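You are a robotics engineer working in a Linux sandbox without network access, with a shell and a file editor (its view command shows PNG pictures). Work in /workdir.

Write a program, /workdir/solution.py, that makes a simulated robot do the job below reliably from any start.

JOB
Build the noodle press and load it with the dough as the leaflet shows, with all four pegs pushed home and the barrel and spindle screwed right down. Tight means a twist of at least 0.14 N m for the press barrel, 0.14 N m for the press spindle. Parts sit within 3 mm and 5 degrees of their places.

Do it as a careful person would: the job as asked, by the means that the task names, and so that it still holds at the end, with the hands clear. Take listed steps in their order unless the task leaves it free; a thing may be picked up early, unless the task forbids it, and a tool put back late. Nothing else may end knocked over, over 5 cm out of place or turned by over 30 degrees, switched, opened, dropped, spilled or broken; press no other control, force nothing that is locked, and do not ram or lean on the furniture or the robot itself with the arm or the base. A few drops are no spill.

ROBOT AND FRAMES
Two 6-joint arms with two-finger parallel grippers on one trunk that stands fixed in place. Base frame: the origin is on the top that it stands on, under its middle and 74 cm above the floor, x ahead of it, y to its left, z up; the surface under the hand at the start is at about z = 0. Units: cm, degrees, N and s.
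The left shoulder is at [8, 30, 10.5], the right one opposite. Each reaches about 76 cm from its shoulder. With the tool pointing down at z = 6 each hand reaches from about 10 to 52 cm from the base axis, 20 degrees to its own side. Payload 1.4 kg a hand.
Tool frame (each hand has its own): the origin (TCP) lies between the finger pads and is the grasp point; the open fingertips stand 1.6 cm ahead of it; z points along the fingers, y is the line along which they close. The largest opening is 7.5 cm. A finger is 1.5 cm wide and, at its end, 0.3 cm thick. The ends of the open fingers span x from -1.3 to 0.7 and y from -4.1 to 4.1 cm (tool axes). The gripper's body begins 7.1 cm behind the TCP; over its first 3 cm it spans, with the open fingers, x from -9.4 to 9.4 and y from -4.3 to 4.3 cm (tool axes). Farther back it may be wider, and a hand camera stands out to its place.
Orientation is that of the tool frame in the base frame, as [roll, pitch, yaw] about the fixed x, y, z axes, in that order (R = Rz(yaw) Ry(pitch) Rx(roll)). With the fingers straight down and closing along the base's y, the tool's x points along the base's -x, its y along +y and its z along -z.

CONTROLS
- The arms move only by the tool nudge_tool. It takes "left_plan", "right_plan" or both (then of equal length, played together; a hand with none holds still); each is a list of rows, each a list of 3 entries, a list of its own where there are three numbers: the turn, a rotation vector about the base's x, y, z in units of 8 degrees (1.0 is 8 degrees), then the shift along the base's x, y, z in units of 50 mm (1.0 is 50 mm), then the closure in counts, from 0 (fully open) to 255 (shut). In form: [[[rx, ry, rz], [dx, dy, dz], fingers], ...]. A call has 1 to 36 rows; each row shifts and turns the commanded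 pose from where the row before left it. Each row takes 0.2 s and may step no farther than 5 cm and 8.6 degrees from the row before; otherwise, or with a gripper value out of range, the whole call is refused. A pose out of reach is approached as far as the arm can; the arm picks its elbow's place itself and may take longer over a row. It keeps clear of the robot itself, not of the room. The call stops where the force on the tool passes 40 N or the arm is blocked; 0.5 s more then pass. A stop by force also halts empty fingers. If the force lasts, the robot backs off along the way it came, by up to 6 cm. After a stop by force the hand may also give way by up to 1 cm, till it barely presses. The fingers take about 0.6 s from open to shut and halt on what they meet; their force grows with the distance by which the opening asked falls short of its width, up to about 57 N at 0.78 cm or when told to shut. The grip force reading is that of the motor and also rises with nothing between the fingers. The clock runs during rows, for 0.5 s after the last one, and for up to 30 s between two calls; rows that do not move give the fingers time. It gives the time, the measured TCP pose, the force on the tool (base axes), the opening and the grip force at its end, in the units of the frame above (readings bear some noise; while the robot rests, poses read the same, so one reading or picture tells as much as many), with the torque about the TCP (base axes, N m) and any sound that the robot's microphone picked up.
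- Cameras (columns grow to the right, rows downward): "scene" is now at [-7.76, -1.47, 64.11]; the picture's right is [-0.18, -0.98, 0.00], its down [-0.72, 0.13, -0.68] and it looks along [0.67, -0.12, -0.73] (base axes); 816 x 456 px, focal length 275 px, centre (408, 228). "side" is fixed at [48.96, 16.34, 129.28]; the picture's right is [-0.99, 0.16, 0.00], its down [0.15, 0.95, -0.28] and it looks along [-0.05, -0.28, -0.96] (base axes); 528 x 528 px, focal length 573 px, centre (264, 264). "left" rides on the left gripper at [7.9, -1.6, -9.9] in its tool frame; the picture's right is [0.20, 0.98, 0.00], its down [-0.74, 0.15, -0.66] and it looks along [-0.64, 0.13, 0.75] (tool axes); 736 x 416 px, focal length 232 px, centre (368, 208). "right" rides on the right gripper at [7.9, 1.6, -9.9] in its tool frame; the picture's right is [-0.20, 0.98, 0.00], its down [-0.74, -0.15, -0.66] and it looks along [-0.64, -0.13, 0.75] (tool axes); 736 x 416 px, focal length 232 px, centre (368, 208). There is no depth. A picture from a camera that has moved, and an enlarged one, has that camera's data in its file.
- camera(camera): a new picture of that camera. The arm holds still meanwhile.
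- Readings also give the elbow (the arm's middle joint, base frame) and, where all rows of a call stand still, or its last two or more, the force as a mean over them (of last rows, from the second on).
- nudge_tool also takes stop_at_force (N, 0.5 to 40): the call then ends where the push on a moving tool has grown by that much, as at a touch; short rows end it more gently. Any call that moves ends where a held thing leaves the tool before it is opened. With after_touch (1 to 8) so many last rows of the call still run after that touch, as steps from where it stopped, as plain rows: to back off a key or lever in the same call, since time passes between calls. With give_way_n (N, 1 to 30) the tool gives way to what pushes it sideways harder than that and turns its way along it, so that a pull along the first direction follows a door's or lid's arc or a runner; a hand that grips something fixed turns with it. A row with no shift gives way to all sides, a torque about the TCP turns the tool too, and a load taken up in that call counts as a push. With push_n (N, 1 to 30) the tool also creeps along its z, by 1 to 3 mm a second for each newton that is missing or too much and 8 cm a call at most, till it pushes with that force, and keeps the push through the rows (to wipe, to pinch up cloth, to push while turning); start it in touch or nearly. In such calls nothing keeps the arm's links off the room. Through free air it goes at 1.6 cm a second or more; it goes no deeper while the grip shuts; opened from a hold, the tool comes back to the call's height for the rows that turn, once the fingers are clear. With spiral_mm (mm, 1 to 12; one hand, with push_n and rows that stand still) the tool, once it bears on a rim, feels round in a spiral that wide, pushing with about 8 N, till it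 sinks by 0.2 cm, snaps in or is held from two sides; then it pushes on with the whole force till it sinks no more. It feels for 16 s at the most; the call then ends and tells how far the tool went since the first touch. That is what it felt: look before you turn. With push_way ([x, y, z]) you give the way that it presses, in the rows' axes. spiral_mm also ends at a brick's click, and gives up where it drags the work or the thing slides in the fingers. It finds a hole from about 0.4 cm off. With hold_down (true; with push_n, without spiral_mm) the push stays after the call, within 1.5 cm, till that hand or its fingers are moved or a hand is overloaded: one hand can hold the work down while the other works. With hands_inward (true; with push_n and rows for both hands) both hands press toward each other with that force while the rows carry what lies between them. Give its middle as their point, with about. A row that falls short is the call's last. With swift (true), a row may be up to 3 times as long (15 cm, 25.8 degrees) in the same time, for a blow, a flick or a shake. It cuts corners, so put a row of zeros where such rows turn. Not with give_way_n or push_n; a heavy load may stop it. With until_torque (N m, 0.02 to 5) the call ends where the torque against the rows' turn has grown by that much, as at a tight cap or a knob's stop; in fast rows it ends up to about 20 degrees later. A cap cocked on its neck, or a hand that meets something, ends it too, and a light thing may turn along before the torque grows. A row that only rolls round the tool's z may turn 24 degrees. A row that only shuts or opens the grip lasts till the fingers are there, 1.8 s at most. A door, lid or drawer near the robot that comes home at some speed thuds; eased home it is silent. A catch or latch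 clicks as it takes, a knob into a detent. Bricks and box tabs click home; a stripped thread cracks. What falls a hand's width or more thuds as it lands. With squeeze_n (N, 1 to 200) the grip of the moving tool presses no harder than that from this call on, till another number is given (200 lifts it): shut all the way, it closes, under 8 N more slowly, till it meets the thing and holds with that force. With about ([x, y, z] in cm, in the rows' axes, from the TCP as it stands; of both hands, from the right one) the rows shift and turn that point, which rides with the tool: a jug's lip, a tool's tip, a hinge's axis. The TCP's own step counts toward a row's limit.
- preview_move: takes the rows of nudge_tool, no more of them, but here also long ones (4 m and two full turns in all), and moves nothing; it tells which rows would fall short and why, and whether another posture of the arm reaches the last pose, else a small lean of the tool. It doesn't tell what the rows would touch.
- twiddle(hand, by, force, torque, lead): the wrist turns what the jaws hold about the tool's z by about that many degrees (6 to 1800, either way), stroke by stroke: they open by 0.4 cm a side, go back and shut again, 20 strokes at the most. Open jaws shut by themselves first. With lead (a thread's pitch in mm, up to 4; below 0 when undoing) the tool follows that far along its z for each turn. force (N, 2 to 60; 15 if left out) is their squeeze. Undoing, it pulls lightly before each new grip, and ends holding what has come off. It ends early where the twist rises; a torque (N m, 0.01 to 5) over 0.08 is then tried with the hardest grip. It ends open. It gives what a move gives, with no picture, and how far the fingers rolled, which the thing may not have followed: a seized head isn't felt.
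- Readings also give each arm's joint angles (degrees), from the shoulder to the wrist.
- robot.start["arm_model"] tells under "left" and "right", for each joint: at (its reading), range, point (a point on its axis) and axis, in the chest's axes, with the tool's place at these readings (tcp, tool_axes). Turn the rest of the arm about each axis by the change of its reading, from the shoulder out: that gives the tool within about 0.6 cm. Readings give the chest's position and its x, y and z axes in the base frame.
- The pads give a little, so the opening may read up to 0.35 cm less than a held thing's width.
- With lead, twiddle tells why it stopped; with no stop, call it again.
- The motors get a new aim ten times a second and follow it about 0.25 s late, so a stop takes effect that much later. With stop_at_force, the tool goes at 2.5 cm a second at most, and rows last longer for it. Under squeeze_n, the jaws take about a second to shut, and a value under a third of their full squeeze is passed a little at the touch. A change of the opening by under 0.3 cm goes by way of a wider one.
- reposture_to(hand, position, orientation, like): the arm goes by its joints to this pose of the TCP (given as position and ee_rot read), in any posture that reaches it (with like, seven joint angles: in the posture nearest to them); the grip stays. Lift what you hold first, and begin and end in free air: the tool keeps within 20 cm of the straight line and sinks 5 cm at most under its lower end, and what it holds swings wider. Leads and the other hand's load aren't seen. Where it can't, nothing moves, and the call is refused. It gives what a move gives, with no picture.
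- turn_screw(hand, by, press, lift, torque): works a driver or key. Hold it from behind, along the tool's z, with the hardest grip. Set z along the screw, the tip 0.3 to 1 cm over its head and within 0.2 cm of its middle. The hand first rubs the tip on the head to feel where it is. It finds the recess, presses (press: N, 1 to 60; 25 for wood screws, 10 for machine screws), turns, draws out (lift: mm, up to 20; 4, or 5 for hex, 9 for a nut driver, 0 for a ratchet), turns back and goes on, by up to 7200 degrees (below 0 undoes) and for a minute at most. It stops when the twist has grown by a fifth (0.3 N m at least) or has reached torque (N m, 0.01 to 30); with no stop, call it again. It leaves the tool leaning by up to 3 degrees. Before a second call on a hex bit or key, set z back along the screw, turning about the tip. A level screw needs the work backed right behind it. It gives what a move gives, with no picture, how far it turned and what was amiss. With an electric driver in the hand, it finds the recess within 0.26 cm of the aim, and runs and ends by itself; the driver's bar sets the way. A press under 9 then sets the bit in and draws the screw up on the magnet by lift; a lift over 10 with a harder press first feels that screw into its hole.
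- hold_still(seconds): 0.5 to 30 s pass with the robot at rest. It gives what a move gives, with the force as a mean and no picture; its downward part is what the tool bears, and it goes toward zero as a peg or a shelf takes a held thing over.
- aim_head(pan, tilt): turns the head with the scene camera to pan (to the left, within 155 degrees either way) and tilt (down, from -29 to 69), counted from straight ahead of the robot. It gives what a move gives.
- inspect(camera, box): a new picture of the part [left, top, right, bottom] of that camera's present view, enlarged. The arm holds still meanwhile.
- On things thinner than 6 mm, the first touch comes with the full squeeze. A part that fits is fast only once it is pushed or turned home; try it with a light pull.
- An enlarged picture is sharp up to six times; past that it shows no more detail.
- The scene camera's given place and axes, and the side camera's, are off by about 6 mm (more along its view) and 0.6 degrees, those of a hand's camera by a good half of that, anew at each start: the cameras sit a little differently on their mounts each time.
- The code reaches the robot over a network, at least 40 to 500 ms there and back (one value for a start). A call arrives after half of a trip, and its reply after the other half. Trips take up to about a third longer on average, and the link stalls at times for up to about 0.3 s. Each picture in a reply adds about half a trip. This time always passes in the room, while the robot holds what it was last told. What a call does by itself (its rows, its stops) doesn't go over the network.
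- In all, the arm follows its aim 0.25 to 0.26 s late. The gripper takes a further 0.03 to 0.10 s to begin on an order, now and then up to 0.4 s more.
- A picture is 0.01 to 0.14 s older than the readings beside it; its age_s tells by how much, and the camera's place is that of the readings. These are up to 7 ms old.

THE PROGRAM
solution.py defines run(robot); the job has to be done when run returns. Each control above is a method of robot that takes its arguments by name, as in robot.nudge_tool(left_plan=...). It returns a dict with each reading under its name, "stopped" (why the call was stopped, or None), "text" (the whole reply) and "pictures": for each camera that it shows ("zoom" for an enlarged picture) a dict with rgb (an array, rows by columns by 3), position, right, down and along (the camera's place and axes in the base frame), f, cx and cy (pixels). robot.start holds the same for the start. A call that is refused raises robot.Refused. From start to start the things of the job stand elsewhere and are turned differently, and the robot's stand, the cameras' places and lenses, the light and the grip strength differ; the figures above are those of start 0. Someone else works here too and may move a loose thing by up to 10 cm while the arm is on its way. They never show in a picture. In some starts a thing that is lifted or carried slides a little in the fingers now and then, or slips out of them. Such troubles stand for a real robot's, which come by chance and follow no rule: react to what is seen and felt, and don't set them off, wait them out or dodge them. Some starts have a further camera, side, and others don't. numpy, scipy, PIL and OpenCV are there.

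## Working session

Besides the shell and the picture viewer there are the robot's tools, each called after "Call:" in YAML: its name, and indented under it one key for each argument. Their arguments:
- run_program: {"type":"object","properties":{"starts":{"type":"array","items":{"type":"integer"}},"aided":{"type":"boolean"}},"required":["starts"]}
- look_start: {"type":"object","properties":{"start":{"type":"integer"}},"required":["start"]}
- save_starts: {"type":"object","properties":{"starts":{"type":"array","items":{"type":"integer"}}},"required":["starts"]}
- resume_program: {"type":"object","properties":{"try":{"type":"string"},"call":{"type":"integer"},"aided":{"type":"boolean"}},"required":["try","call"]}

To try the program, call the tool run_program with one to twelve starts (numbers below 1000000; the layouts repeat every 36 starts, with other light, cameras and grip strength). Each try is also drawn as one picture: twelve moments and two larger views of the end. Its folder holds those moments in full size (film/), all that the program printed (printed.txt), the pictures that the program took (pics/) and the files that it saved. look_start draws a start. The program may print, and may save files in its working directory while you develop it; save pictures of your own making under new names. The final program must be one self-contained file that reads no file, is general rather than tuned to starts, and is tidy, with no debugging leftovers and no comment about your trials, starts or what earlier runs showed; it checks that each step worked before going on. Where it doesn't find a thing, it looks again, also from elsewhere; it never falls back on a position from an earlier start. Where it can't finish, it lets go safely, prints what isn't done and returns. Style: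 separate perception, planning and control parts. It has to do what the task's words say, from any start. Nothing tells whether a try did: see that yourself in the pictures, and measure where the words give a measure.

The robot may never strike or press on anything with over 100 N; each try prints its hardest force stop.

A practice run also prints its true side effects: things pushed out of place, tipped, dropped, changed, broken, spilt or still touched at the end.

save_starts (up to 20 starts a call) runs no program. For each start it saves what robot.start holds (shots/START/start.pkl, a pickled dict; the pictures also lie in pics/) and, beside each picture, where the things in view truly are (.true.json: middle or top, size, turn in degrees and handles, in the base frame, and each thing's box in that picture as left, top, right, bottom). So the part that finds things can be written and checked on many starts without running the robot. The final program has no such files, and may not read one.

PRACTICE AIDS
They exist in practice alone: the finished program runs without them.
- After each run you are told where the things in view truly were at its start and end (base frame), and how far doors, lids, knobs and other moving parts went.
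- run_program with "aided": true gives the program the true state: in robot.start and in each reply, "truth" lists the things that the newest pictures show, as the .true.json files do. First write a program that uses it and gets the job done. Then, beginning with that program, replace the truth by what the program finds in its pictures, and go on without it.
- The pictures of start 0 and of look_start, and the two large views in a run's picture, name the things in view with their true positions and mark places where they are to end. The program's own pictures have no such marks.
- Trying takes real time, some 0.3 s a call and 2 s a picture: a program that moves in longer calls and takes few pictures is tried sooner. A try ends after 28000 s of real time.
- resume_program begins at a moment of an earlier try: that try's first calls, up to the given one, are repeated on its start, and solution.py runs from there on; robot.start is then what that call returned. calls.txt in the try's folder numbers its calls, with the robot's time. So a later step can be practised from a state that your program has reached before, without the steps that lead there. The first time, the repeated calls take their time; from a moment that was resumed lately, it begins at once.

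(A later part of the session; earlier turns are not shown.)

Call:
run_program:
  starts: [39,41,42,45,47,50,54,56,55,61]

```text
start 39: the program ran to its end; ended at 1389 s after 724 calls; force stops 0; side effects: none; picture: runs/053_start39/film.png
truly, at the start (base frame, cm): press base middle [41.2, 19.3, 1.6], turned -141.0 degrees; press post middle [46.7, 54.5, 13.3], turned -88.0 degrees; press post middle [47.1, 45.6, 13.3], turned -88.0 degrees; steel bowl middle [46.7, -12.0, 2.7], turned -90.0 degrees; press bed middle [31.7, 47.5, 1.8], turned 150.0 degrees; noodle die middle [48.4, -0.9, 0.8], turned -37.0 degrees; rice dough middle [32.8, -37.4, 1.4], turned -135.0 degrees; press plunger middle [28.7, -1.4, 2.4], turned 99.0 degrees; press beam middle [22.5, 15.4, 1.0], turned -90.0 degrees; press peg middle [28.7, -17.8, 1.4], turned -90.0 degrees; press peg middle [31.2, -26.9, 1.4], turned 146.0 degrees; press peg middle [12.6, -12.9, 0.9], turned 81.0 degrees; press peg middle [22.7, -35.1, 0.9], turned 39.0 degrees; press barrel middle [35.1, -15.3, 3.6], turned 37.0 degrees; press spindle middle [44.9, -26.7, 4.4], turned -26.0 degrees; fittings tray middle [37.2, -17.5, 1.6], turned -90.0 degrees
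truly, at the end (base frame, cm): press base middle [37.0, 10.0, 1.6], turned -79.0 degrees; press post middle [38.5, 2.0, 13.4], turned -79.0 degrees; press post middle [35.6, 17.8, 13.4], turned -80.0 degrees; steel bowl middle [37.0, 9.9, 5.0], turned -59.0 degrees; press bed middle [37.0, 9.9, 10.1], turned 100.0 degrees; rice dough middle [37.0, 9.8, 13.7], turned -157.0 degrees; press plunger middle [37.0, 10.0, 17.5], turned -174.0 degrees; press beam middle [37.1, 9.9, 22.4], turned -80.0 degrees; press peg middle [35.6, 17.9, 11.5], turned -81.0 degrees; press peg middle [38.6, 2.0, 24.3], turned 101.0 degrees; press peg middle [35.6, 17.9, 24.3], turned -80.0 degrees; press peg middle [38.5, 2.0, 11.5], turned 100.0 degrees; press barrel middle [37.0, 9.9, 13.7], turned 55.0 degrees; press spindle middle [37.1, 9.9, 24.2], turned -81.0 degrees; frame tray middle [35.9, 49.6, 1.4], turned -87.0 degrees; red napkin middle [23.2, -65.8, 1.7], its own corners [[16.4, -57.9, 0.1], [16.1, -73.2, 0.1], [29.9, -70.7, 0.1], [28.1, -56.9, 0.3]], 28% lying open
DONE

start 41: the program ran to its end; ended at 1739 s after 771 calls; force stops 0; side effects: none; picture: runs/053_start41/film.png
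truly, at the start (base frame, cm): press base middle [32.8, 12.5, 1.6], turned 124.0 degrees; press post middle [52.2, 52.2, 13.3], turned -96.0 degrees; press post middle [51.2, 43.3, 13.3], turned -96.0 degrees; steel bowl middle [46.7, -12.0, 2.7], turned -90.0 degrees; press bed middle [42.3, 48.8, 1.8], turned -96.0 degrees; noodle die middle [57.8, 18.2, 0.8], turned 78.0 degrees; rice dough middle [31.1, -34.5, 1.4], turned 87.0 degrees; press plunger middle [15.1, 6.8, 2.4], turned 98.0 degrees; press beam middle [33.3, 49.8, 1.5], turned -96.0 degrees; press peg middle [28.3, -12.6, 1.4], turned 167.0 degrees; press peg middle [28.7, -23.7, 1.4], turned 90.0 degrees; press peg middle [11.4, -12.3, 0.9], turned 77.0 degrees; press peg middle [23.8, -23.5, 1.4], turned -103.0 degrees; press barrel middle [35.7, -17.5, 3.6], turned -90.0 degrees; press spindle middle [42.3, -32.9, 3.9], turned -111.0 degrees; fittings tray middle [37.2, -17.5, 1.6], turned -90.0 degrees
truly, at the end (base frame, cm): press base middle [34.0, 10.6, 1.6], turned 103.0 degrees; press post middle [35.8, 2.8, 13.4], turned -77.0 degrees; press post middle [32.2, 18.4, 13.4], turned -77.0 degrees; steel bowl middle [33.9, 10.5, 5.0], turned -34.0 degrees; press bed middle [34.0, 10.6, 10.1], turned -77.0 degrees; rice dough middle [34.0, 10.4, 13.7], turned -174.0 degrees; press plunger middle [34.0, 10.6, 17.5], turned -129.0 degrees; press beam middle [34.0, 10.6, 22.4], turned 103.0 degrees; press peg middle [35.8, 2.8, 24.3], turned 103.0 degrees; press peg middle [35.8, 2.6, 11.5], turned 104.0 degrees; press peg middle [32.2, 18.4, 24.3], turned -77.0 degrees; press peg middle [32.2, 18.4, 11.5], turned -77.0 degrees; press barrel middle [34.0, 10.6, 13.7], turned -160.0 degrees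; press spindle middle [34.0, 10.6, 24.2], turned -77.0 degrees; frame tray middle [40.8, 48.9, 1.4], turned -96.0 degrees; red napkin middle [23.2, -65.8, 1.7], its own corners [[16.4, -57.9, 0.1], [16.1, -73.2, 0.1], [29.9, -70.7, 0.1], [28.1, -56.9, 0.3]], 28% lying open
DONE

start 42: the program ran to its end; ended at 1484 s after 731 calls; force stops 0; side effects: none; picture: runs/053_start42/film.png
truly, at the start (base frame, cm): press base middle [50.1, 1.9, 1.6], turned -5.0 degrees; press post middle [45.5, 32.7, 13.3], turned -99.0 degrees; press post middle [44.0, 23.9, 13.3], turned -99.0 degrees; steel bowl middle [46.7, -32.0, 2.7], turned -90.0 degrees; press bed middle [35.4, 29.9, 1.8], turned -99.0 degrees; noodle die middle [36.9, -21.4, 0.8], turned 58.0 degrees; rice dough middle [39.8, -56.9, 1.4], turned 19.0 degrees; press plunger middle [28.3, -11.4, 2.4], turned -138.0 degrees; press beam middle [18.5, 1.9, 1.0], turned -10.0 degrees; press peg middle [28.7, -37.8, 1.4], turned -90.0 degrees; press peg middle [25.0, -45.6, 1.4], turned -61.0 degrees; press peg middle [22.6, -31.9, 1.4], turned 88.0 degrees; press peg middle [14.0, -42.1, 0.9], turned 105.0 degrees; press barrel middle [34.6, -41.5, 3.6], turned -97.0 degrees; press spindle middle [41.6, -49.2, 4.4], turned -41.0 degrees; frame tray middle [33.9, 30.1, 1.4], turned -99.0 degrees
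truly, at the end (base frame, cm): press base middle [34.1, -3.2, 1.6], turned 84.0 degrees; press post middle [33.2, -11.2, 13.4], turned -96.0 degrees; press post middle [35.0, 4.8, 13.4], turned -97.0 degrees; steel bowl middle [34.1, -3.2, 5.0], turned -19.0 degrees; press bed middle [34.1, -3.2, 10.1], turned -97.0 degrees; noodle die middle [34.1, -3.2, 11.6], turned -13.0 degrees; rice dough middle [33.9, -3.1, 13.7], turned 49.0 degrees; press plunger middle [34.0, -3.3, 17.5], turned 113.0 degrees; press beam middle [34.1, -3.2, 22.4], turned -97.0 degrees; press peg middle [33.1, -11.2, 11.5], turned 83.0 degrees; press peg middle [35.1, 4.8, 11.5], turned -96.0 degrees; press peg middle [35.0, 4.8, 24.3], turned -96.0 degrees; press peg middle [33.1, -11.2, 24.3], turned 84.0 degrees; press barrel middle [34.1, -3.2, 13.7], turned -29.0 degrees; press spindle middle [34.1, -3.2, 24.2], turned 84.0 degrees; fittings tray middle [37.2, -37.5, 1.6], turned -90.0 degrees
DONE

start 45: the program ran to its end; ended at 1758 s after 822 calls; force stops 0; side effects: none; picture: runs/053_start45/film.png
truly, at the start (base frame, cm): press base middle [40.0, 15.5, 1.6], turned 43.0 degrees; press post middle [51.6, 47.4, 13.3], turned -105.0 degrees; press post middle [49.3, 38.7, 13.3], turned -105.0 degrees; steel bowl middle [48.0, -14.6, 2.7], turned -4.0 degrees; press bed middle [41.3, 45.6, 1.8], turned -105.0 degrees; noodle die middle [34.5, -31.6, 1.3], turned 176.0 degrees; rice dough middle [40.7, -33.2, 1.9], turned -52.0 degrees; press plunger middle [17.7, -32.2, 2.4], turned -143.0 degrees; press beam middle [32.6, 47.9, 1.5], turned -105.0 degrees; press peg middle [28.7, -22.8, 1.4], turned -90.0 degrees; press peg middle [28.7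, -33.0, 1.4], turned -168.0 degrees; press peg middle [10.9, -13.6, 0.9], turned 23.0 degrees; press peg middle [22.8, -24.3, 1.4], turned -156.0 degrees; press barrel middle [35.7, -22.5, 3.6], turned -90.0 degrees; press spindle middle [43.8, -24.7, 4.4], turned 86.0 degrees; fittings tray middle [37.2, -22.5, 1.6], turned -90.0 degrees
truly, at the end (base frame, cm): press base middle [33.0, 4.6, 1.6], turned 86.0 degrees; press post middle [33.5, 12.6, 13.4], turned -92.0 degrees; press post middle [32.4, -3.4, 13.4], turned -93.0 degrees; steel bowl middle [32.9, 4.5, 5.0], turned 30.0 degrees; press bed middle [32.9, 4.6, 10.1], turned -94.0 degrees; noodle die middle [32.9, 4.6, 11.6], turned 105.0 degrees; rice dough middle [32.8, 4.5, 13.7], turned -52.0 degrees; press plunger middle [32.9, 4.5, 17.5], turned -59.0 degrees; press beam middle [33.0, 4.6, 22.4], turned 86.0 degrees; press peg middle [33.5, 12.7, 11.5], turned -94.0 degrees; press peg middle [33.5, 12.6, 24.3], turned -92.0 degrees; press peg middle [32.4, -3.5, 11.5], turned 87.0 degrees; press peg middle [32.5, -3.4, 24.3], turned 86.0 degrees; press barrel middle [32.9, 4.6, 13.7], turned -172.0 degrees; press spindle middle [33.0, 4.6, 24.2], turned 85.0 degrees; frame tray middle [39.8, 46.0, 1.4], turned -105.0 degrees
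DONE

start 47: the program ran to its end; ended at 1850 s after 969 calls; force stops 0; side effects: none; picture: runs/053_start47/film.png
truly, at the start (base frame, cm): press base middle [33.2, 16.3, 1.6], turned -178.0 degrees; press post middle [46.4, 60.6, 13.3], turned -86.0 degrees; press post middle [47.0, 51.6, 13.3], turned -86.0 degrees; steel bowl middle [46.7, -7.0, 2.7], turned -90.0 degrees; press bed middle [30.6, 58.6, 1.8], turned 28.0 degrees; noodle die middle [12.9, -2.6, 0.8], turned -116.0 degrees; rice dough middle [38.3, -32.3, 1.4], turned -169.0 degrees; press plunger middle [30.3, -2.9, 2.9], turned 129.0 degrees; press beam middle [34.0, 31.7, 1.0], turned -4.0 degrees; press peg middle [28.7, -12.8, 1.4], turned -90.0 degrees; press peg middle [26.7, -20.9, 1.4], turned 144.0 degrees; press peg middle [22.9, -10.9, 1.4], turned -136.0 degrees; press peg middle [9.1, -15.2, 0.9], turned -133.0 degrees; press barrel middle [34.3, -15.7, 3.6], turned 42.0 degrees; press spindle middle [44.3, -30.5, 3.9], turned 95.0 degrees; fittings tray middle [37.2, -12.5, 1.6], turned -90.0 degrees
truly, at the end (base frame, cm): press base middle [35.6, 15.2, 1.6], turned 110.0 degrees; press post middle [38.3, 7.7, 13.4], turned -70.0 degrees; press post middle [32.9, 22.8, 13.4], turned -71.0 degrees; steel bowl middle [35.5, 15.2, 5.0], turned -77.0 degrees; press bed middle [35.5, 15.2, 10.1], turned -71.0 degrees; noodle die middle [35.6, 15.2, 11.6], turned 138.0 degrees; rice dough middle [35.5, 15.0, 13.7], turned 173.0 degrees; press plunger middle [35.6, 15.3, 17.5], turned 169.0 degrees; press beam middle [35.6, 15.2, 22.4], turned -71.0 degrees; press peg middle [32.9, 22.9, 11.5], turned -71.0 degrees; press peg middle [32.8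, 22.8, 24.3], turned -71.0 degrees; press peg middle [38.2, 7.6, 11.5], turned 110.0 degrees; press peg middle [38.3, 7.7, 24.3], turned 110.0 degrees; press barrel middle [35.5, 15.2, 13.7], turned 115.0 degrees; press spindle middle [35.6, 15.2, 24.2], turned -70.0 degrees; red napkin middle [23.2, -60.8, 1.7], its own corners [[16.4, -52.9, 0.1], [16.1, -68.2, 0.1], [29.9, -65.7, 0.1], [28.1, -51.9, 0.3]], 28% lying open
DONE

start 50: the program ran to its end; ended at 1945 s after 904 calls; force stops 0; side effects: none; picture: runs/053_start50/film.png
truly, at the start (base frame, cm): press base middle [35.6, -9.9, 1.6], turned 52.0 degrees; press post middle [47.9, 30.5, 13.3], turned -94.0 degrees; press post middle [47.3, 21.5, 13.3], turned -94.0 degrees; steel bowl middle [47.7, -30.3, 2.7], turned 8.0 degrees; press bed middle [38.1, 26.6, 1.8], turned -94.0 degrees; noodle die middle [13.1, -14.1, 0.8], turned 94.0 degrees; rice dough middle [41.1, -59.5, 1.4], turned 92.0 degrees; press plunger middle [18.5, -2.9, 2.4], turned 63.0 degrees; press beam middle [19.7, 10.8, 1.0], turned 164.0 degrees; press peg middle [28.7, -37.8, 1.4], turned -90.0 degrees; press peg middle [31.2, -46.4, 1.4], turned -156.0 degrees; press peg middle [11.5, -37.4, 0.9], turned 2.0 degrees; press peg middle [35.2, -59.9, 0.9], turned 123.0 degrees; press barrel middle [35.7, -37.5, 3.6], turned -90.0 degrees; press spindle middle [46.9, -51.5, 3.9], turned -24.0 degrees; frame tray middle [36.6, 26.7, 1.4], turned -94.0 degrees
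truly, at the end (base frame, cm): press base middle [36.5, -4.5, 1.6], turned 73.0 degrees; press post middle [38.9, 3.2, 13.4], turned -108.0 degrees; press post middle [34.2, -12.1, 13.4], turned -107.0 degrees; steel bowl middle [36.5, -4.5, 5.0], turned 65.0 degrees; press bed middle [36.5, -4.4, 10.1], turned -107.0 degrees; noodle die middle [36.5, -4.5, 11.6], turned 168.0 degrees; rice dough middle [36.3, -4.5, 13.7], turned 124.0 degrees; press plunger middle [36.5, -4.4, 17.5], turned 158.0 degrees; press beam middle [36.5, -4.5, 22.4], turned 73.0 degrees; press peg middle [34.1, -12.2, 11.5], turned 73.0 degrees; press peg middle [38.9, 3.2, 11.5], turned -107.0 degrees; press peg middle [38.9, 3.2, 24.3], turned -107.0 degrees; press peg middle [34.2, -12.2, 24.3], turned 73.0 degrees; press barrel middle [36.5, -4.4, 13.7], turned -172.0 degrees; press spindle middle [36.5, -4.5, 24.2], turned 73.0 degrees; fittings tray middle [37.2, -37.5, 1.6], turned -90.0 degrees
DONE

start 54: the program ran to its end; ended at 1523 s after 772 calls; force stops 0; side effects: none; picture: runs/053_start54/film.png
truly, at the start (base frame, cm): press base middle [40.2, 3.6, 1.6], turned 176.0 degrees; press post middle [47.2, 37.3, 13.3], turned -104.0 degrees; press post middle [45.1, 28.6, 13.3], turned -104.0 degrees; steel bowl middle [41.7, -27.0, 2.7], turned -90.0 degrees; press bed middle [36.9, 35.2, 1.8], turned -104.0 degrees; noodle die middle [10.5, 10.5, 0.8], turned 122.0 degrees; rice dough middle [34.2, -53.4, 1.4], turned -120.0 degrees; press plunger middle [14.2, -8.5, 2.4], turned -179.0 degrees; press beam middle [28.2, 37.3, 1.5], turned -104.0 degrees; press peg middle [22.3, -35.4, 1.4], turned -156.0 degrees; press peg middle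 [25.2, -50.2, 0.9], turned 115.0 degrees; press peg middle [21.4, -40.8, 1.4], turned 46.0 degrees; press barrel middle [29.1, -31.6, 3.6], turned 12.0 degrees; press spindle middle [40.7, -43.1, 4.4], turned -119.0 degrees; frame tray middle [35.5, 35.6, 1.4], turned -104.0 degrees; red napkin middle [18.2, -80.8, 1.7], its own corners [[11.4, -72.9, 0.1], [11.1, -88.2, 0.1], [24.9, -85.7, 0.1], [23.1, -71.9, 0.3]], 28% lying open
truly, at the end (base frame, cm): press base middle [35.7, -4.5, 1.6], turned -99.0 degrees; press post middle [37.0, 3.4, 13.4], turned -100.0 degrees; press post middle [34.4, -12.5, 13.4], turned -99.0 degrees; steel bowl middle [35.7, -4.6, 5.0], turned -50.0 degrees; press bed middle [35.7, -4.5, 10.1], turned -99.0 degrees; press plunger middle [35.6, -4.4, 17.5], turned -89.0 degrees; press beam middle [35.7, -4.5, 22.4], turned 81.0 degrees; press peg middle [37.0, 3.4, 24.3], turned -100.0 degrees; press peg middle [34.5, -12.5, 24.3], turned 81.0 degrees; press peg middle [34.4, -12.5, 11.5], turned 81.0 degrees; press peg middle [37.0, 3.5, 11.5], turned -100.0 degrees; press barrel middle [35.7, -4.5, 13.7], turned 75.0 degrees; press spindle middle [35.7, -4.5, 24.2], turned -96.0 degrees; fittings tray middle [32.2, -32.5, 1.6], turned -90.0 degrees; frame tray middle [35.5, 35.6, 1.4], turned -104.0 degrees; press leaflet middle [59.5, -30.0, 13.3], turned -90.0 degrees
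DONE

start 56: the program ran to its end; ended at 1554 s after 713 calls; force stops 0; side effects: none; picture: runs/053_start56/film.png
truly, at the start (base frame, cm): press base middle [48.5, -11.0, 1.6], turned 174.0 degrees; press post middle [52.7, 15.8, 13.3], turned -104.0 degrees; press post middle [50.6, 7.1, 13.3], turned -104.0 degrees; steel bowl middle [46.7, -42.0, 2.7], turned -90.0 degrees; press bed middle [42.4, 13.7, 1.8], turned -104.0 degrees; noodle die middle [22.1, -9.4, 0.8], turned 2.0 degrees; rice dough middle [31.2, -62.3, 1.4], turned -141.0 degrees; press plunger middle [46.1, -22.7, 2.4], turned 29.0 degrees; press beam middle [33.7, 15.8, 1.5], turned -104.0 degrees; press peg middle [28.7, -47.8, 1.4], turned -90.0 degrees; press peg middle [23.9, -54.0, 1.4], turned -122.0 degrees; press peg middle [14.4, -41.0, 0.9], turned -21.0 degrees; press peg middle [7.5, -53.7, 0.9], turned 76.0 degrees; press barrel middle [37.1, -45.7, 3.6], turned -36.0 degrees; press spindle middle [45.0, -58.9, 4.4], turned -47.0 degrees; frame tray middle [41.0, 14.0, 1.4], turned -104.0 degrees
truly, at the end (base frame, cm): press base middle [32.1, -11.7, 1.6], turned -108.0 degrees; press post middle [29.6, -19.3, 13.4], turned -107.0 degrees; press post middle [34.5, -4.0, 13.4], turned -109.0 degrees; steel bowl middle [32.0, -11.7, 5.0], turned 15.0 degrees; press bed middle [32.1, -11.6, 10.1], turned -108.0 degrees; noodle die middle [32.0, -11.6, 11.6], turned -134.0 degrees; rice dough middle [31.9, -11.6, 13.7], turned -57.0 degrees; press plunger middle [32.0, -11.5, 17.5], turned -26.0 degrees; press beam middle [32.1, -11.6, 22.4], turned -108.0 degrees; press peg middle [29.6, -19.3, 11.5], turned 72.0 degrees; press peg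 middle [34.6, -4.0, 11.5], turned -108.0 degrees; press peg middle [29.6, -19.3, 24.3], turned 72.0 degrees; press peg middle [34.5, -4.0, 24.3], turned -109.0 degrees; press barrel middle [32.1, -11.6, 13.7], turned -69.0 degrees; press spindle middle [32.1, -11.6, 24.2], turned 72.0 degrees; fittings tray middle [37.2, -47.5, 1.6], turned -90.0 degrees
DONE

start 55: the program ran to its end; ended at 870 s after 485 calls; force stops 0; side effects: np peg2 is still touched; picture: runs/053_start55/film.png
truly, at the start (base frame, cm): press base middle [47.9, 13.3, 1.6], turned -17.0 degrees; press post middle [46.3, 43.1, 13.3], turned -101.0 degrees; press post middle [44.7, 34.3, 13.3], turned -101.0 degrees; steel bowl middle [43.7, -5.0, 2.2], turned 173.0 degrees; press bed middle [19.7, -1.6, 1.3], turned -27.0 degrees; noodle die middle [32.0, -17.7, 1.3], turned 103.0 degrees; rice dough middle [35.7, -36.0, 1.9], turned -90.0 degrees; press plunger middle [40.0, -47.5, 2.4], turned 88.0 degrees; press beam middle [27.3, 42.1, 1.5], turned -101.0 degrees; press peg middle [28.7, -27.8, 1.4], turned -90.0 degrees; press peg middle [29.7, -38.4, 1.4], turned -156.0 degrees; press peg middle [4.8, -16.4, 0.9], turned 57.0 degrees; press peg middle [32.8, -44.8, 0.9], turned -105.0 degrees; press barrel middle [33.8, -26.8, 3.6], turned 162.0 degrees; press spindle middle [42.7, -37.9, 4.4], turned -156.0 degrees; fittings tray middle [37.2, -27.5, 1.6], turned -90.0 degrees
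truly, at the end (base frame, cm): press base middle [31.2, 0.2, 1.6], turned 79.0 degrees; press post middle [32.7, 8.1, 13.4], turned -101.0 degrees; press post middle [29.6, -7.6, 13.4], turned -101.0 degrees; steel bowl middle [31.1, 0.1, 5.0], turned -158.0 degrees; press bed middle [31.1, 0.3, 10.1], turned 79.0 degrees; noodle die middle [32.0, -17.7, 1.3], turned 103.0 degrees; rice dough middle [35.7, -36.0, 1.9], turned -90.0 degrees; press plunger middle [40.0, -47.5, 2.4], turned 88.0 degrees; press beam middle [27.3, 42.1, 1.5], turned -101.0 degrees; press peg middle [28.7, -27.8, 1.4], turned -90.0 degrees; press peg middle [9.9, -3.3, 0.9], turned -120.0 degrees; press peg middle [10.0, 7.1, 3.2], turned -139.0 degrees; press peg middle [33.1, 9.8, 11.5], turned -100.0 degrees; press barrel middle [33.8, -26.8, 3.6], turned 162.0 degrees; press spindle middle [42.7, -37.9, 4.4], turned -156.0 degrees; fittings tray middle [37.2, -27.5, 1.6], turned -90.0 degrees

    raise Stuck(str(trouble))
<run_path>.Stuck: the first lower peg cannot be fitted as it is held

start 61: the program ran to its end; ended at 1906 s after 913 calls; force stops 0; side effects: none; picture: runs/053_start61/film.png
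truly, at the start (base frame, cm): press base middle [20.9, 0.0, 1.6], turned 169.0 degrees; press post middle [45.8, 31.3, 13.3], turned -99.0 degrees; press post middle [44.4, 22.4, 13.3], turned -99.0 degrees; steel bowl middle [46.7, -34.4, 2.7], turned -90.0 degrees; press bed middle [60.4, 3.2, 1.3], turned 151.0 degrees; noodle die middle [41.6, 5.8, 0.8], turned 142.0 degrees; rice dough middle [45.1, -59.1, 1.4], turned 105.0 degrees; press plunger middle [48.1, -14.8, 2.4], turned 127.0 degrees; press beam middle [29.2, 25.1, 1.5], turned 27.0 degrees; press peg middle [31.9, -47.5, 1.4], turned 66.0 degrees; press peg middle [37.4, -54.9, 0.9], turned 51.0 degrees; press peg middle [23.7, -37.8, 1.4], turned -90.0 degrees; press peg middle [31.2, -57.5, 0.9], turned 138.0 degrees; press barrel middle [38.9, -43.9, 3.6], turned 154.0 degrees; press spindle middle [50.1, -51.6, 3.9], turned 31.0 degrees; frame tray middle [34.2, 28.6, 1.4], turned -99.0 degrees
truly, at the end (base frame, cm): press base middle [32.3, -0.3, 1.6], turned 101.0 degrees; press post middle [33.7, -8.2, 13.4], turned -80.0 degrees; press post middle [30.9, 7.5, 13.4], turned -80.0 degrees; steel bowl middle [32.2, -0.4, 5.0], turned 15.0 degrees; press bed middle [32.3, -0.4, 10.1], turned 100.0 degrees; noodle die middle [32.3, -0.4, 11.6], turned -125.0 degrees; rice dough middle [32.1, -0.4, 13.7], turned 50.0 degrees; press plunger middle [32.2, -0.3, 17.5], turned 137.0 degrees; press beam middle [32.3, -0.4, 22.4], turned -80.0 degrees; press peg middle [33.7, -8.3, 24.3], turned 100.0 degrees; press peg middle [30.9, 7.6, 11.5], turned -80.0 degrees; press peg middle [33.7, -8.3, 11.5], turned 100.0 degrees; press peg middle [30.9, 7.6, 24.3], turned -80.0 degrees; press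 barrel middle [32.3, -0.4, 13.7], turned 150.0 degrees; press spindle middle [32.3, -0.4, 24.2], turned 99.0 degrees; fittings tray middle [37.2, -37.5, 1.6], turned -90.0 degrees
DONE
```

```bash
cd /workdir; wc -l src/*.py; ls runs | tail -15; grep "MISHAP\|PLAN\|CHECK\|IDENT\|STATE" runs/053_start55/log.txt | cut -c1-220 | head -100
```

```text
   155 src/10_geometry.py
   205 src/20_shapes.py
   140 src/22_hand.py
   328 src/25_parts.py
   148 src/28_world.py
   284 src/30_fit.py
   201 src/32_finder.py
    74 src/35_calibration.py
   317 src/40_eyes.py
   218 src/50_room.py
   105 src/52_holds.py
   354 src/54_planner.py
   209 src/60_arm.py
   208 src/70_skills.py
   451 src/80_job.py
    11 src/90_run.py
  3408 total
052_start40
052_start43
052_start49
052_start53
052_start58
053_start39
053_start41
053_start42
053_start45
053_start47
053_start50
053_start54
053_start55
053_start56
053_start61
#36 t59 STATE ready real 175 rss 359
#36 t59  PLAN left bed (19.17 -2.05 0.06 y153.0 t0.2) cost 1.6 grip 31 w3.9 tool tilt 20 head -117 put (16.50 14.00 0.00 y80.0 t0.0) cpu 1.6
#51 t113  PLAN base left cost 1.17 19 of 19 tilt 20 (47.42 12.88 0.00 y162.8 t0.0) (30.50 0.00 0.00 y-100.0 t0.0) cpu 0.4
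#69 t153  PLAN right bowl (43.23 -5.34 -0.09 y-6.0 t0.5) cost 1.0 grip 4 w0.5 tool tilt 7 head -59 put (44.50 -24.50 0.50 y0.0 t0.0) cpu 2.1
#86 t187 STATE base real 289 rss 359
#86 t187  PLAN left post (45.94 42.79 0.52 y79.4 t0.4) cost 1.3 grip 0 w1.6 tool tilt 60 head -11 put None cpu 0.0
#110 t235   CHECK k0110 first post q mera=0.77 sure=0.81 sure=0.84 [-0.04 0.08 -0.03 | -0.3 0.1 -0.3] (-8.04 0.08 0.67 y-0.3 t0.3) True
#110 t235 STATE s00 real 341 rss 359
#110 t235  PLAN left post (44.29 33.95 0.49 y-100.6 t0.4) cost 1.3 grip 0 w1.6 tool tilt 60 head -11 put None cpu 0.0
#132 t272   CHECK k0132 second post q mera=0.77 sure=0.77 sure=0.86 [-0.12 0.09 -0.01 | -0.4 0.3 1.5] (7.88 0.09 0.69 y1.5 t0.5) True
#132 t272 STATE s01 real 386 rss 359
#132 t272  PLAN right bowl (44.50 -24.50 0.50 y-165.0 t0.0) cost 1.1 grip 3 w0.5 tool tilt 42 head -0 put None cpu 0.1
#156 t317   CHECK k0156 bowl q mera=0.75 sure=0.77 sure=0.72 [-0.05 0.03 -0.01 | -0.2 0.3 -0.0] (-0.05 0.03 2.69 y-120.0 t0.4) True
#156 t317 STATE s02 real 433 rss 359
#156 t317  PLAN left bed (16.50 14.00 0.00 y-100.0 t0.0) cost 1.3 grip 34 w3.9 tool tilt 47 head -10 put None cpu 0.1
#185 t375   CHECK k0185 bed q mera=0.74 sure=0.71 sure=0.77 [-0.05 -0.03 0.00 | -0.0 -0.0 -0.0] (-0.05 -0.03 8.80 y-0.0 t0.0) True
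#185 t375 STATE s03 real 486 rss 359
#185 t375  PLAN right peg (32.37 -45.51 -0.02 y-104.5 t0.0) cost 7.3 grip 0 w1.6 tool tilt 15 head -104 put (6.00 10.50 0.00 y-20.0 t0.0) cpu 4.0
#202 t418  PLAN left peg (6.00 10.50 0.00 y-20.0 t0.0) cost 4.3 grip 5 w1.6 tool tilt 47 head -20 put None cpu 0.1
#224 t460   CHECK k0224 first lower peg q sure=0.61 sure=0.77 col=0.92 [-0.22 0.16 -0.60 | -0.8 15.7 3.3] (-9.95 0.16 9.90 y3.2 t15.8) False
#224 t460 MISHAP Mishap the first lower peg does not sit right fit_part < do_step < insist
#236 t468  PLAN right peg (29.20 -39.07 0.48 y-155.9 t0.0) cost 9.9 grip 22 w1.6 tool tilt 0 head -66 put (13.00 -10.50 0.00 y-100.0 t0.0) cpu 2.4
#252 t503  PLAN left peg (13.00 -10.50 0.00 y-100.0 t0.0) cost 6.0 grip 5 w1.6 tool tilt 47 head -100 put None cpu 0.1
#263 t528 MISHAP Mishap the first lower peg cannot be fitted as it is held insert < fit_part < do_step < insist
#282 t547  PLAN left peg (9.50 -7.00 0.00 y-120.0 t0.0) cost 6.0 grip 5 w1.6 tool tilt 47 head -120 put None cpu 0.1
#289 t563 MISHAP Mishap the first lower peg cannot be fitted as it is held insert < fit_part < do_step < insist
#308 t582  PLAN left peg (9.50 -3.50 0.00 y-120.0 t0.0) cost 9.4 grip 5 w1.6 tool tilt 47 head -120 put None cpu 3.2
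#317 t605 MISHAP Mishap the first lower peg cannot be fitted as it is held insert < fit_part < do_step < insist
#336 t623  PLAN right peg (4.23 -16.92 -0.01 y56.7 t0.0) cost 9.9 grip 30 w0.9 tool tilt 20 head 57 put (6.00 -10.50 0.00 y-160.0 t0.0) cpu 3.0
#353 t663  PLAN left peg (6.00 -10.50 0.00 y-160.0 t0.0) cost 6.3 grip 5 w1.6 tool tilt 47 head -160 put None cpu 0.1
#362 t688 MISHAP Mishap the first lower peg cannot be fitted as it is held insert < fit_part < do_step < insist
#381 t708  PLAN left peg (6.00 -10.50 0.00 y-160.0 t0.0) cost 8.8 grip 5 w1.6 tool tilt 47 head -160 put None cpu 0.1
#391 t731 MISHAP Mishap the first lower peg cannot be fitted as it is held insert < fit_part < do_step < insist
#410 t751  PLAN left peg (6.00 -10.50 0.00 y-160.0 t0.0) cost 9.0 grip 2 w1.6 tool tilt 20 head -160 put (16.50 0.00 0.00 y-100.0 t0.0) cpu 4.6
#425 t786  PLAN left peg (16.50 0.00 0.00 y-100.0 t0.0) cost 6.0 grip 5 w1.6 tool tilt 47 head -100 put None cpu 0.2
#432 t797 MISHAP Mishap the first lower peg cannot be fitted as it is held insert < fit_part < do_step < insist
#451 t816  PLAN left peg (13.00 3.50 0.00 y-120.0 t0.0) cost 6.1 grip 5 w1.6 tool tilt 47 head -120 put None cpu 0.1
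#458 t832 MISHAP Mishap the first lower peg cannot be fitted as it is held insert < fit_part < do_step < insist
#477 t852  PLAN left peg (9.50 7.00 0.00 y-140.0 t0.0) cost 6.2 grip 5 w1.6 tool tilt 47 head -140 put None cpu 0.1
#485 t870 MISHAP Mishap the first lower peg cannot be fitted as it is held insert < fit_part < do_step < insist
```

```bash
cd /workdir; for s in 39 41 42 45 47 50 54 56 61; do echo "== $s"; grep "MISHAP" runs/053_start$s/log.txt | cut -c1-200; done
```

```text
== 39
#131 t265 MISHAP Mishap the bowl is not where it was approach < pick < make < take_for < fit_part < do_step < insist
== 41
#149 t344 MISHAP Mishap the peg is not where it was approach < pick < make < take_for < fit_part < do_step < insist
#274 t613 MISHAP Mishap the die does not sit right fit_part < do_step < insist
#310 t678 MISHAP Mishap the die does not sit right fit_part < do_step < insist
== 42
#414 t873 MISHAP Mishap the dough is not where it was approach < pick < make < take_for < fit_part < do_step < insist
== 45
#45 t118 MISHAP Mishap stopped in row 22 (left hand): the held thing left the tool; the commanded pose is now the measured one break_off < send < follow < trace < carry_base < place_base < insist
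#280 t604 MISHAP Mishap the die is not as it was approach < pick < make < take_for < fit_part < do_step < insist
== 47
#173 t343 MISHAP Mishap the second post does not go in insert < fit_part < do_step < insist
#551 t1072 MISHAP Mishap the beam and its place are not both in sight line_up < insert < fit_part < do_step < insist
#590 t1132 MISHAP Mishap the beam and its place are not both in sight line_up < insert < fit_part < do_step < insist
#643 t1220 MISHAP Mishap the beam and its place are not both in sight line_up < insert < fit_part < do_step < insist
#661 t1246 MISHAP Mishap the beam is not where it was approach < pick < make < take_for < fit_part < do_step < insist
#792 t1486 MISHAP Mishap a pose is out of reach trace < wiggle < push_in < insert < fit_part < do_step < insist
== 50
#510 t1050 MISHAP Mishap the fingers shut to 0.0 cm on the peg pick < make < take_for < fit_part < do_step < insist
#554 t1160 MISHAP Mishap the peg is not where it was approach < pick < make < take_for < fit_part < do_step < insist
#599 t1281 MISHAP Mishap the peg is not where it was approach < pick < make < take_for < fit_part < do_step < insist
#644 t1394 MISHAP Mishap the peg is not as it was approach < pick < make < take_for < fit_part < do_step < insist
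== 54
#205 t434 MISHAP Mishap the peg is not where it was approach < pick < make < take_for < fit_part < do_step < insist
#578 t1153 MISHAP Mishap the peg is not as it was approach < pick < make < take_for < fit_part < do_step < insist
== 56
== 61
#135 t296 MISHAP Mishap the first post does not go in insert < fit_part < do_step < insist
#228 t496 MISHAP Mishap the bed is not where it was approach < pick < make < take_for < fit_part < do_step < insist
#559 t1168 MISHAP Mishap the part has left the tool break_off < send < follow < go < travel < insert < fit_part < do_step < insist
#674 t1409 MISHAP Mishap the peg is not as it was approach < pick < make < take_for < fit_part < do_step < insist
```

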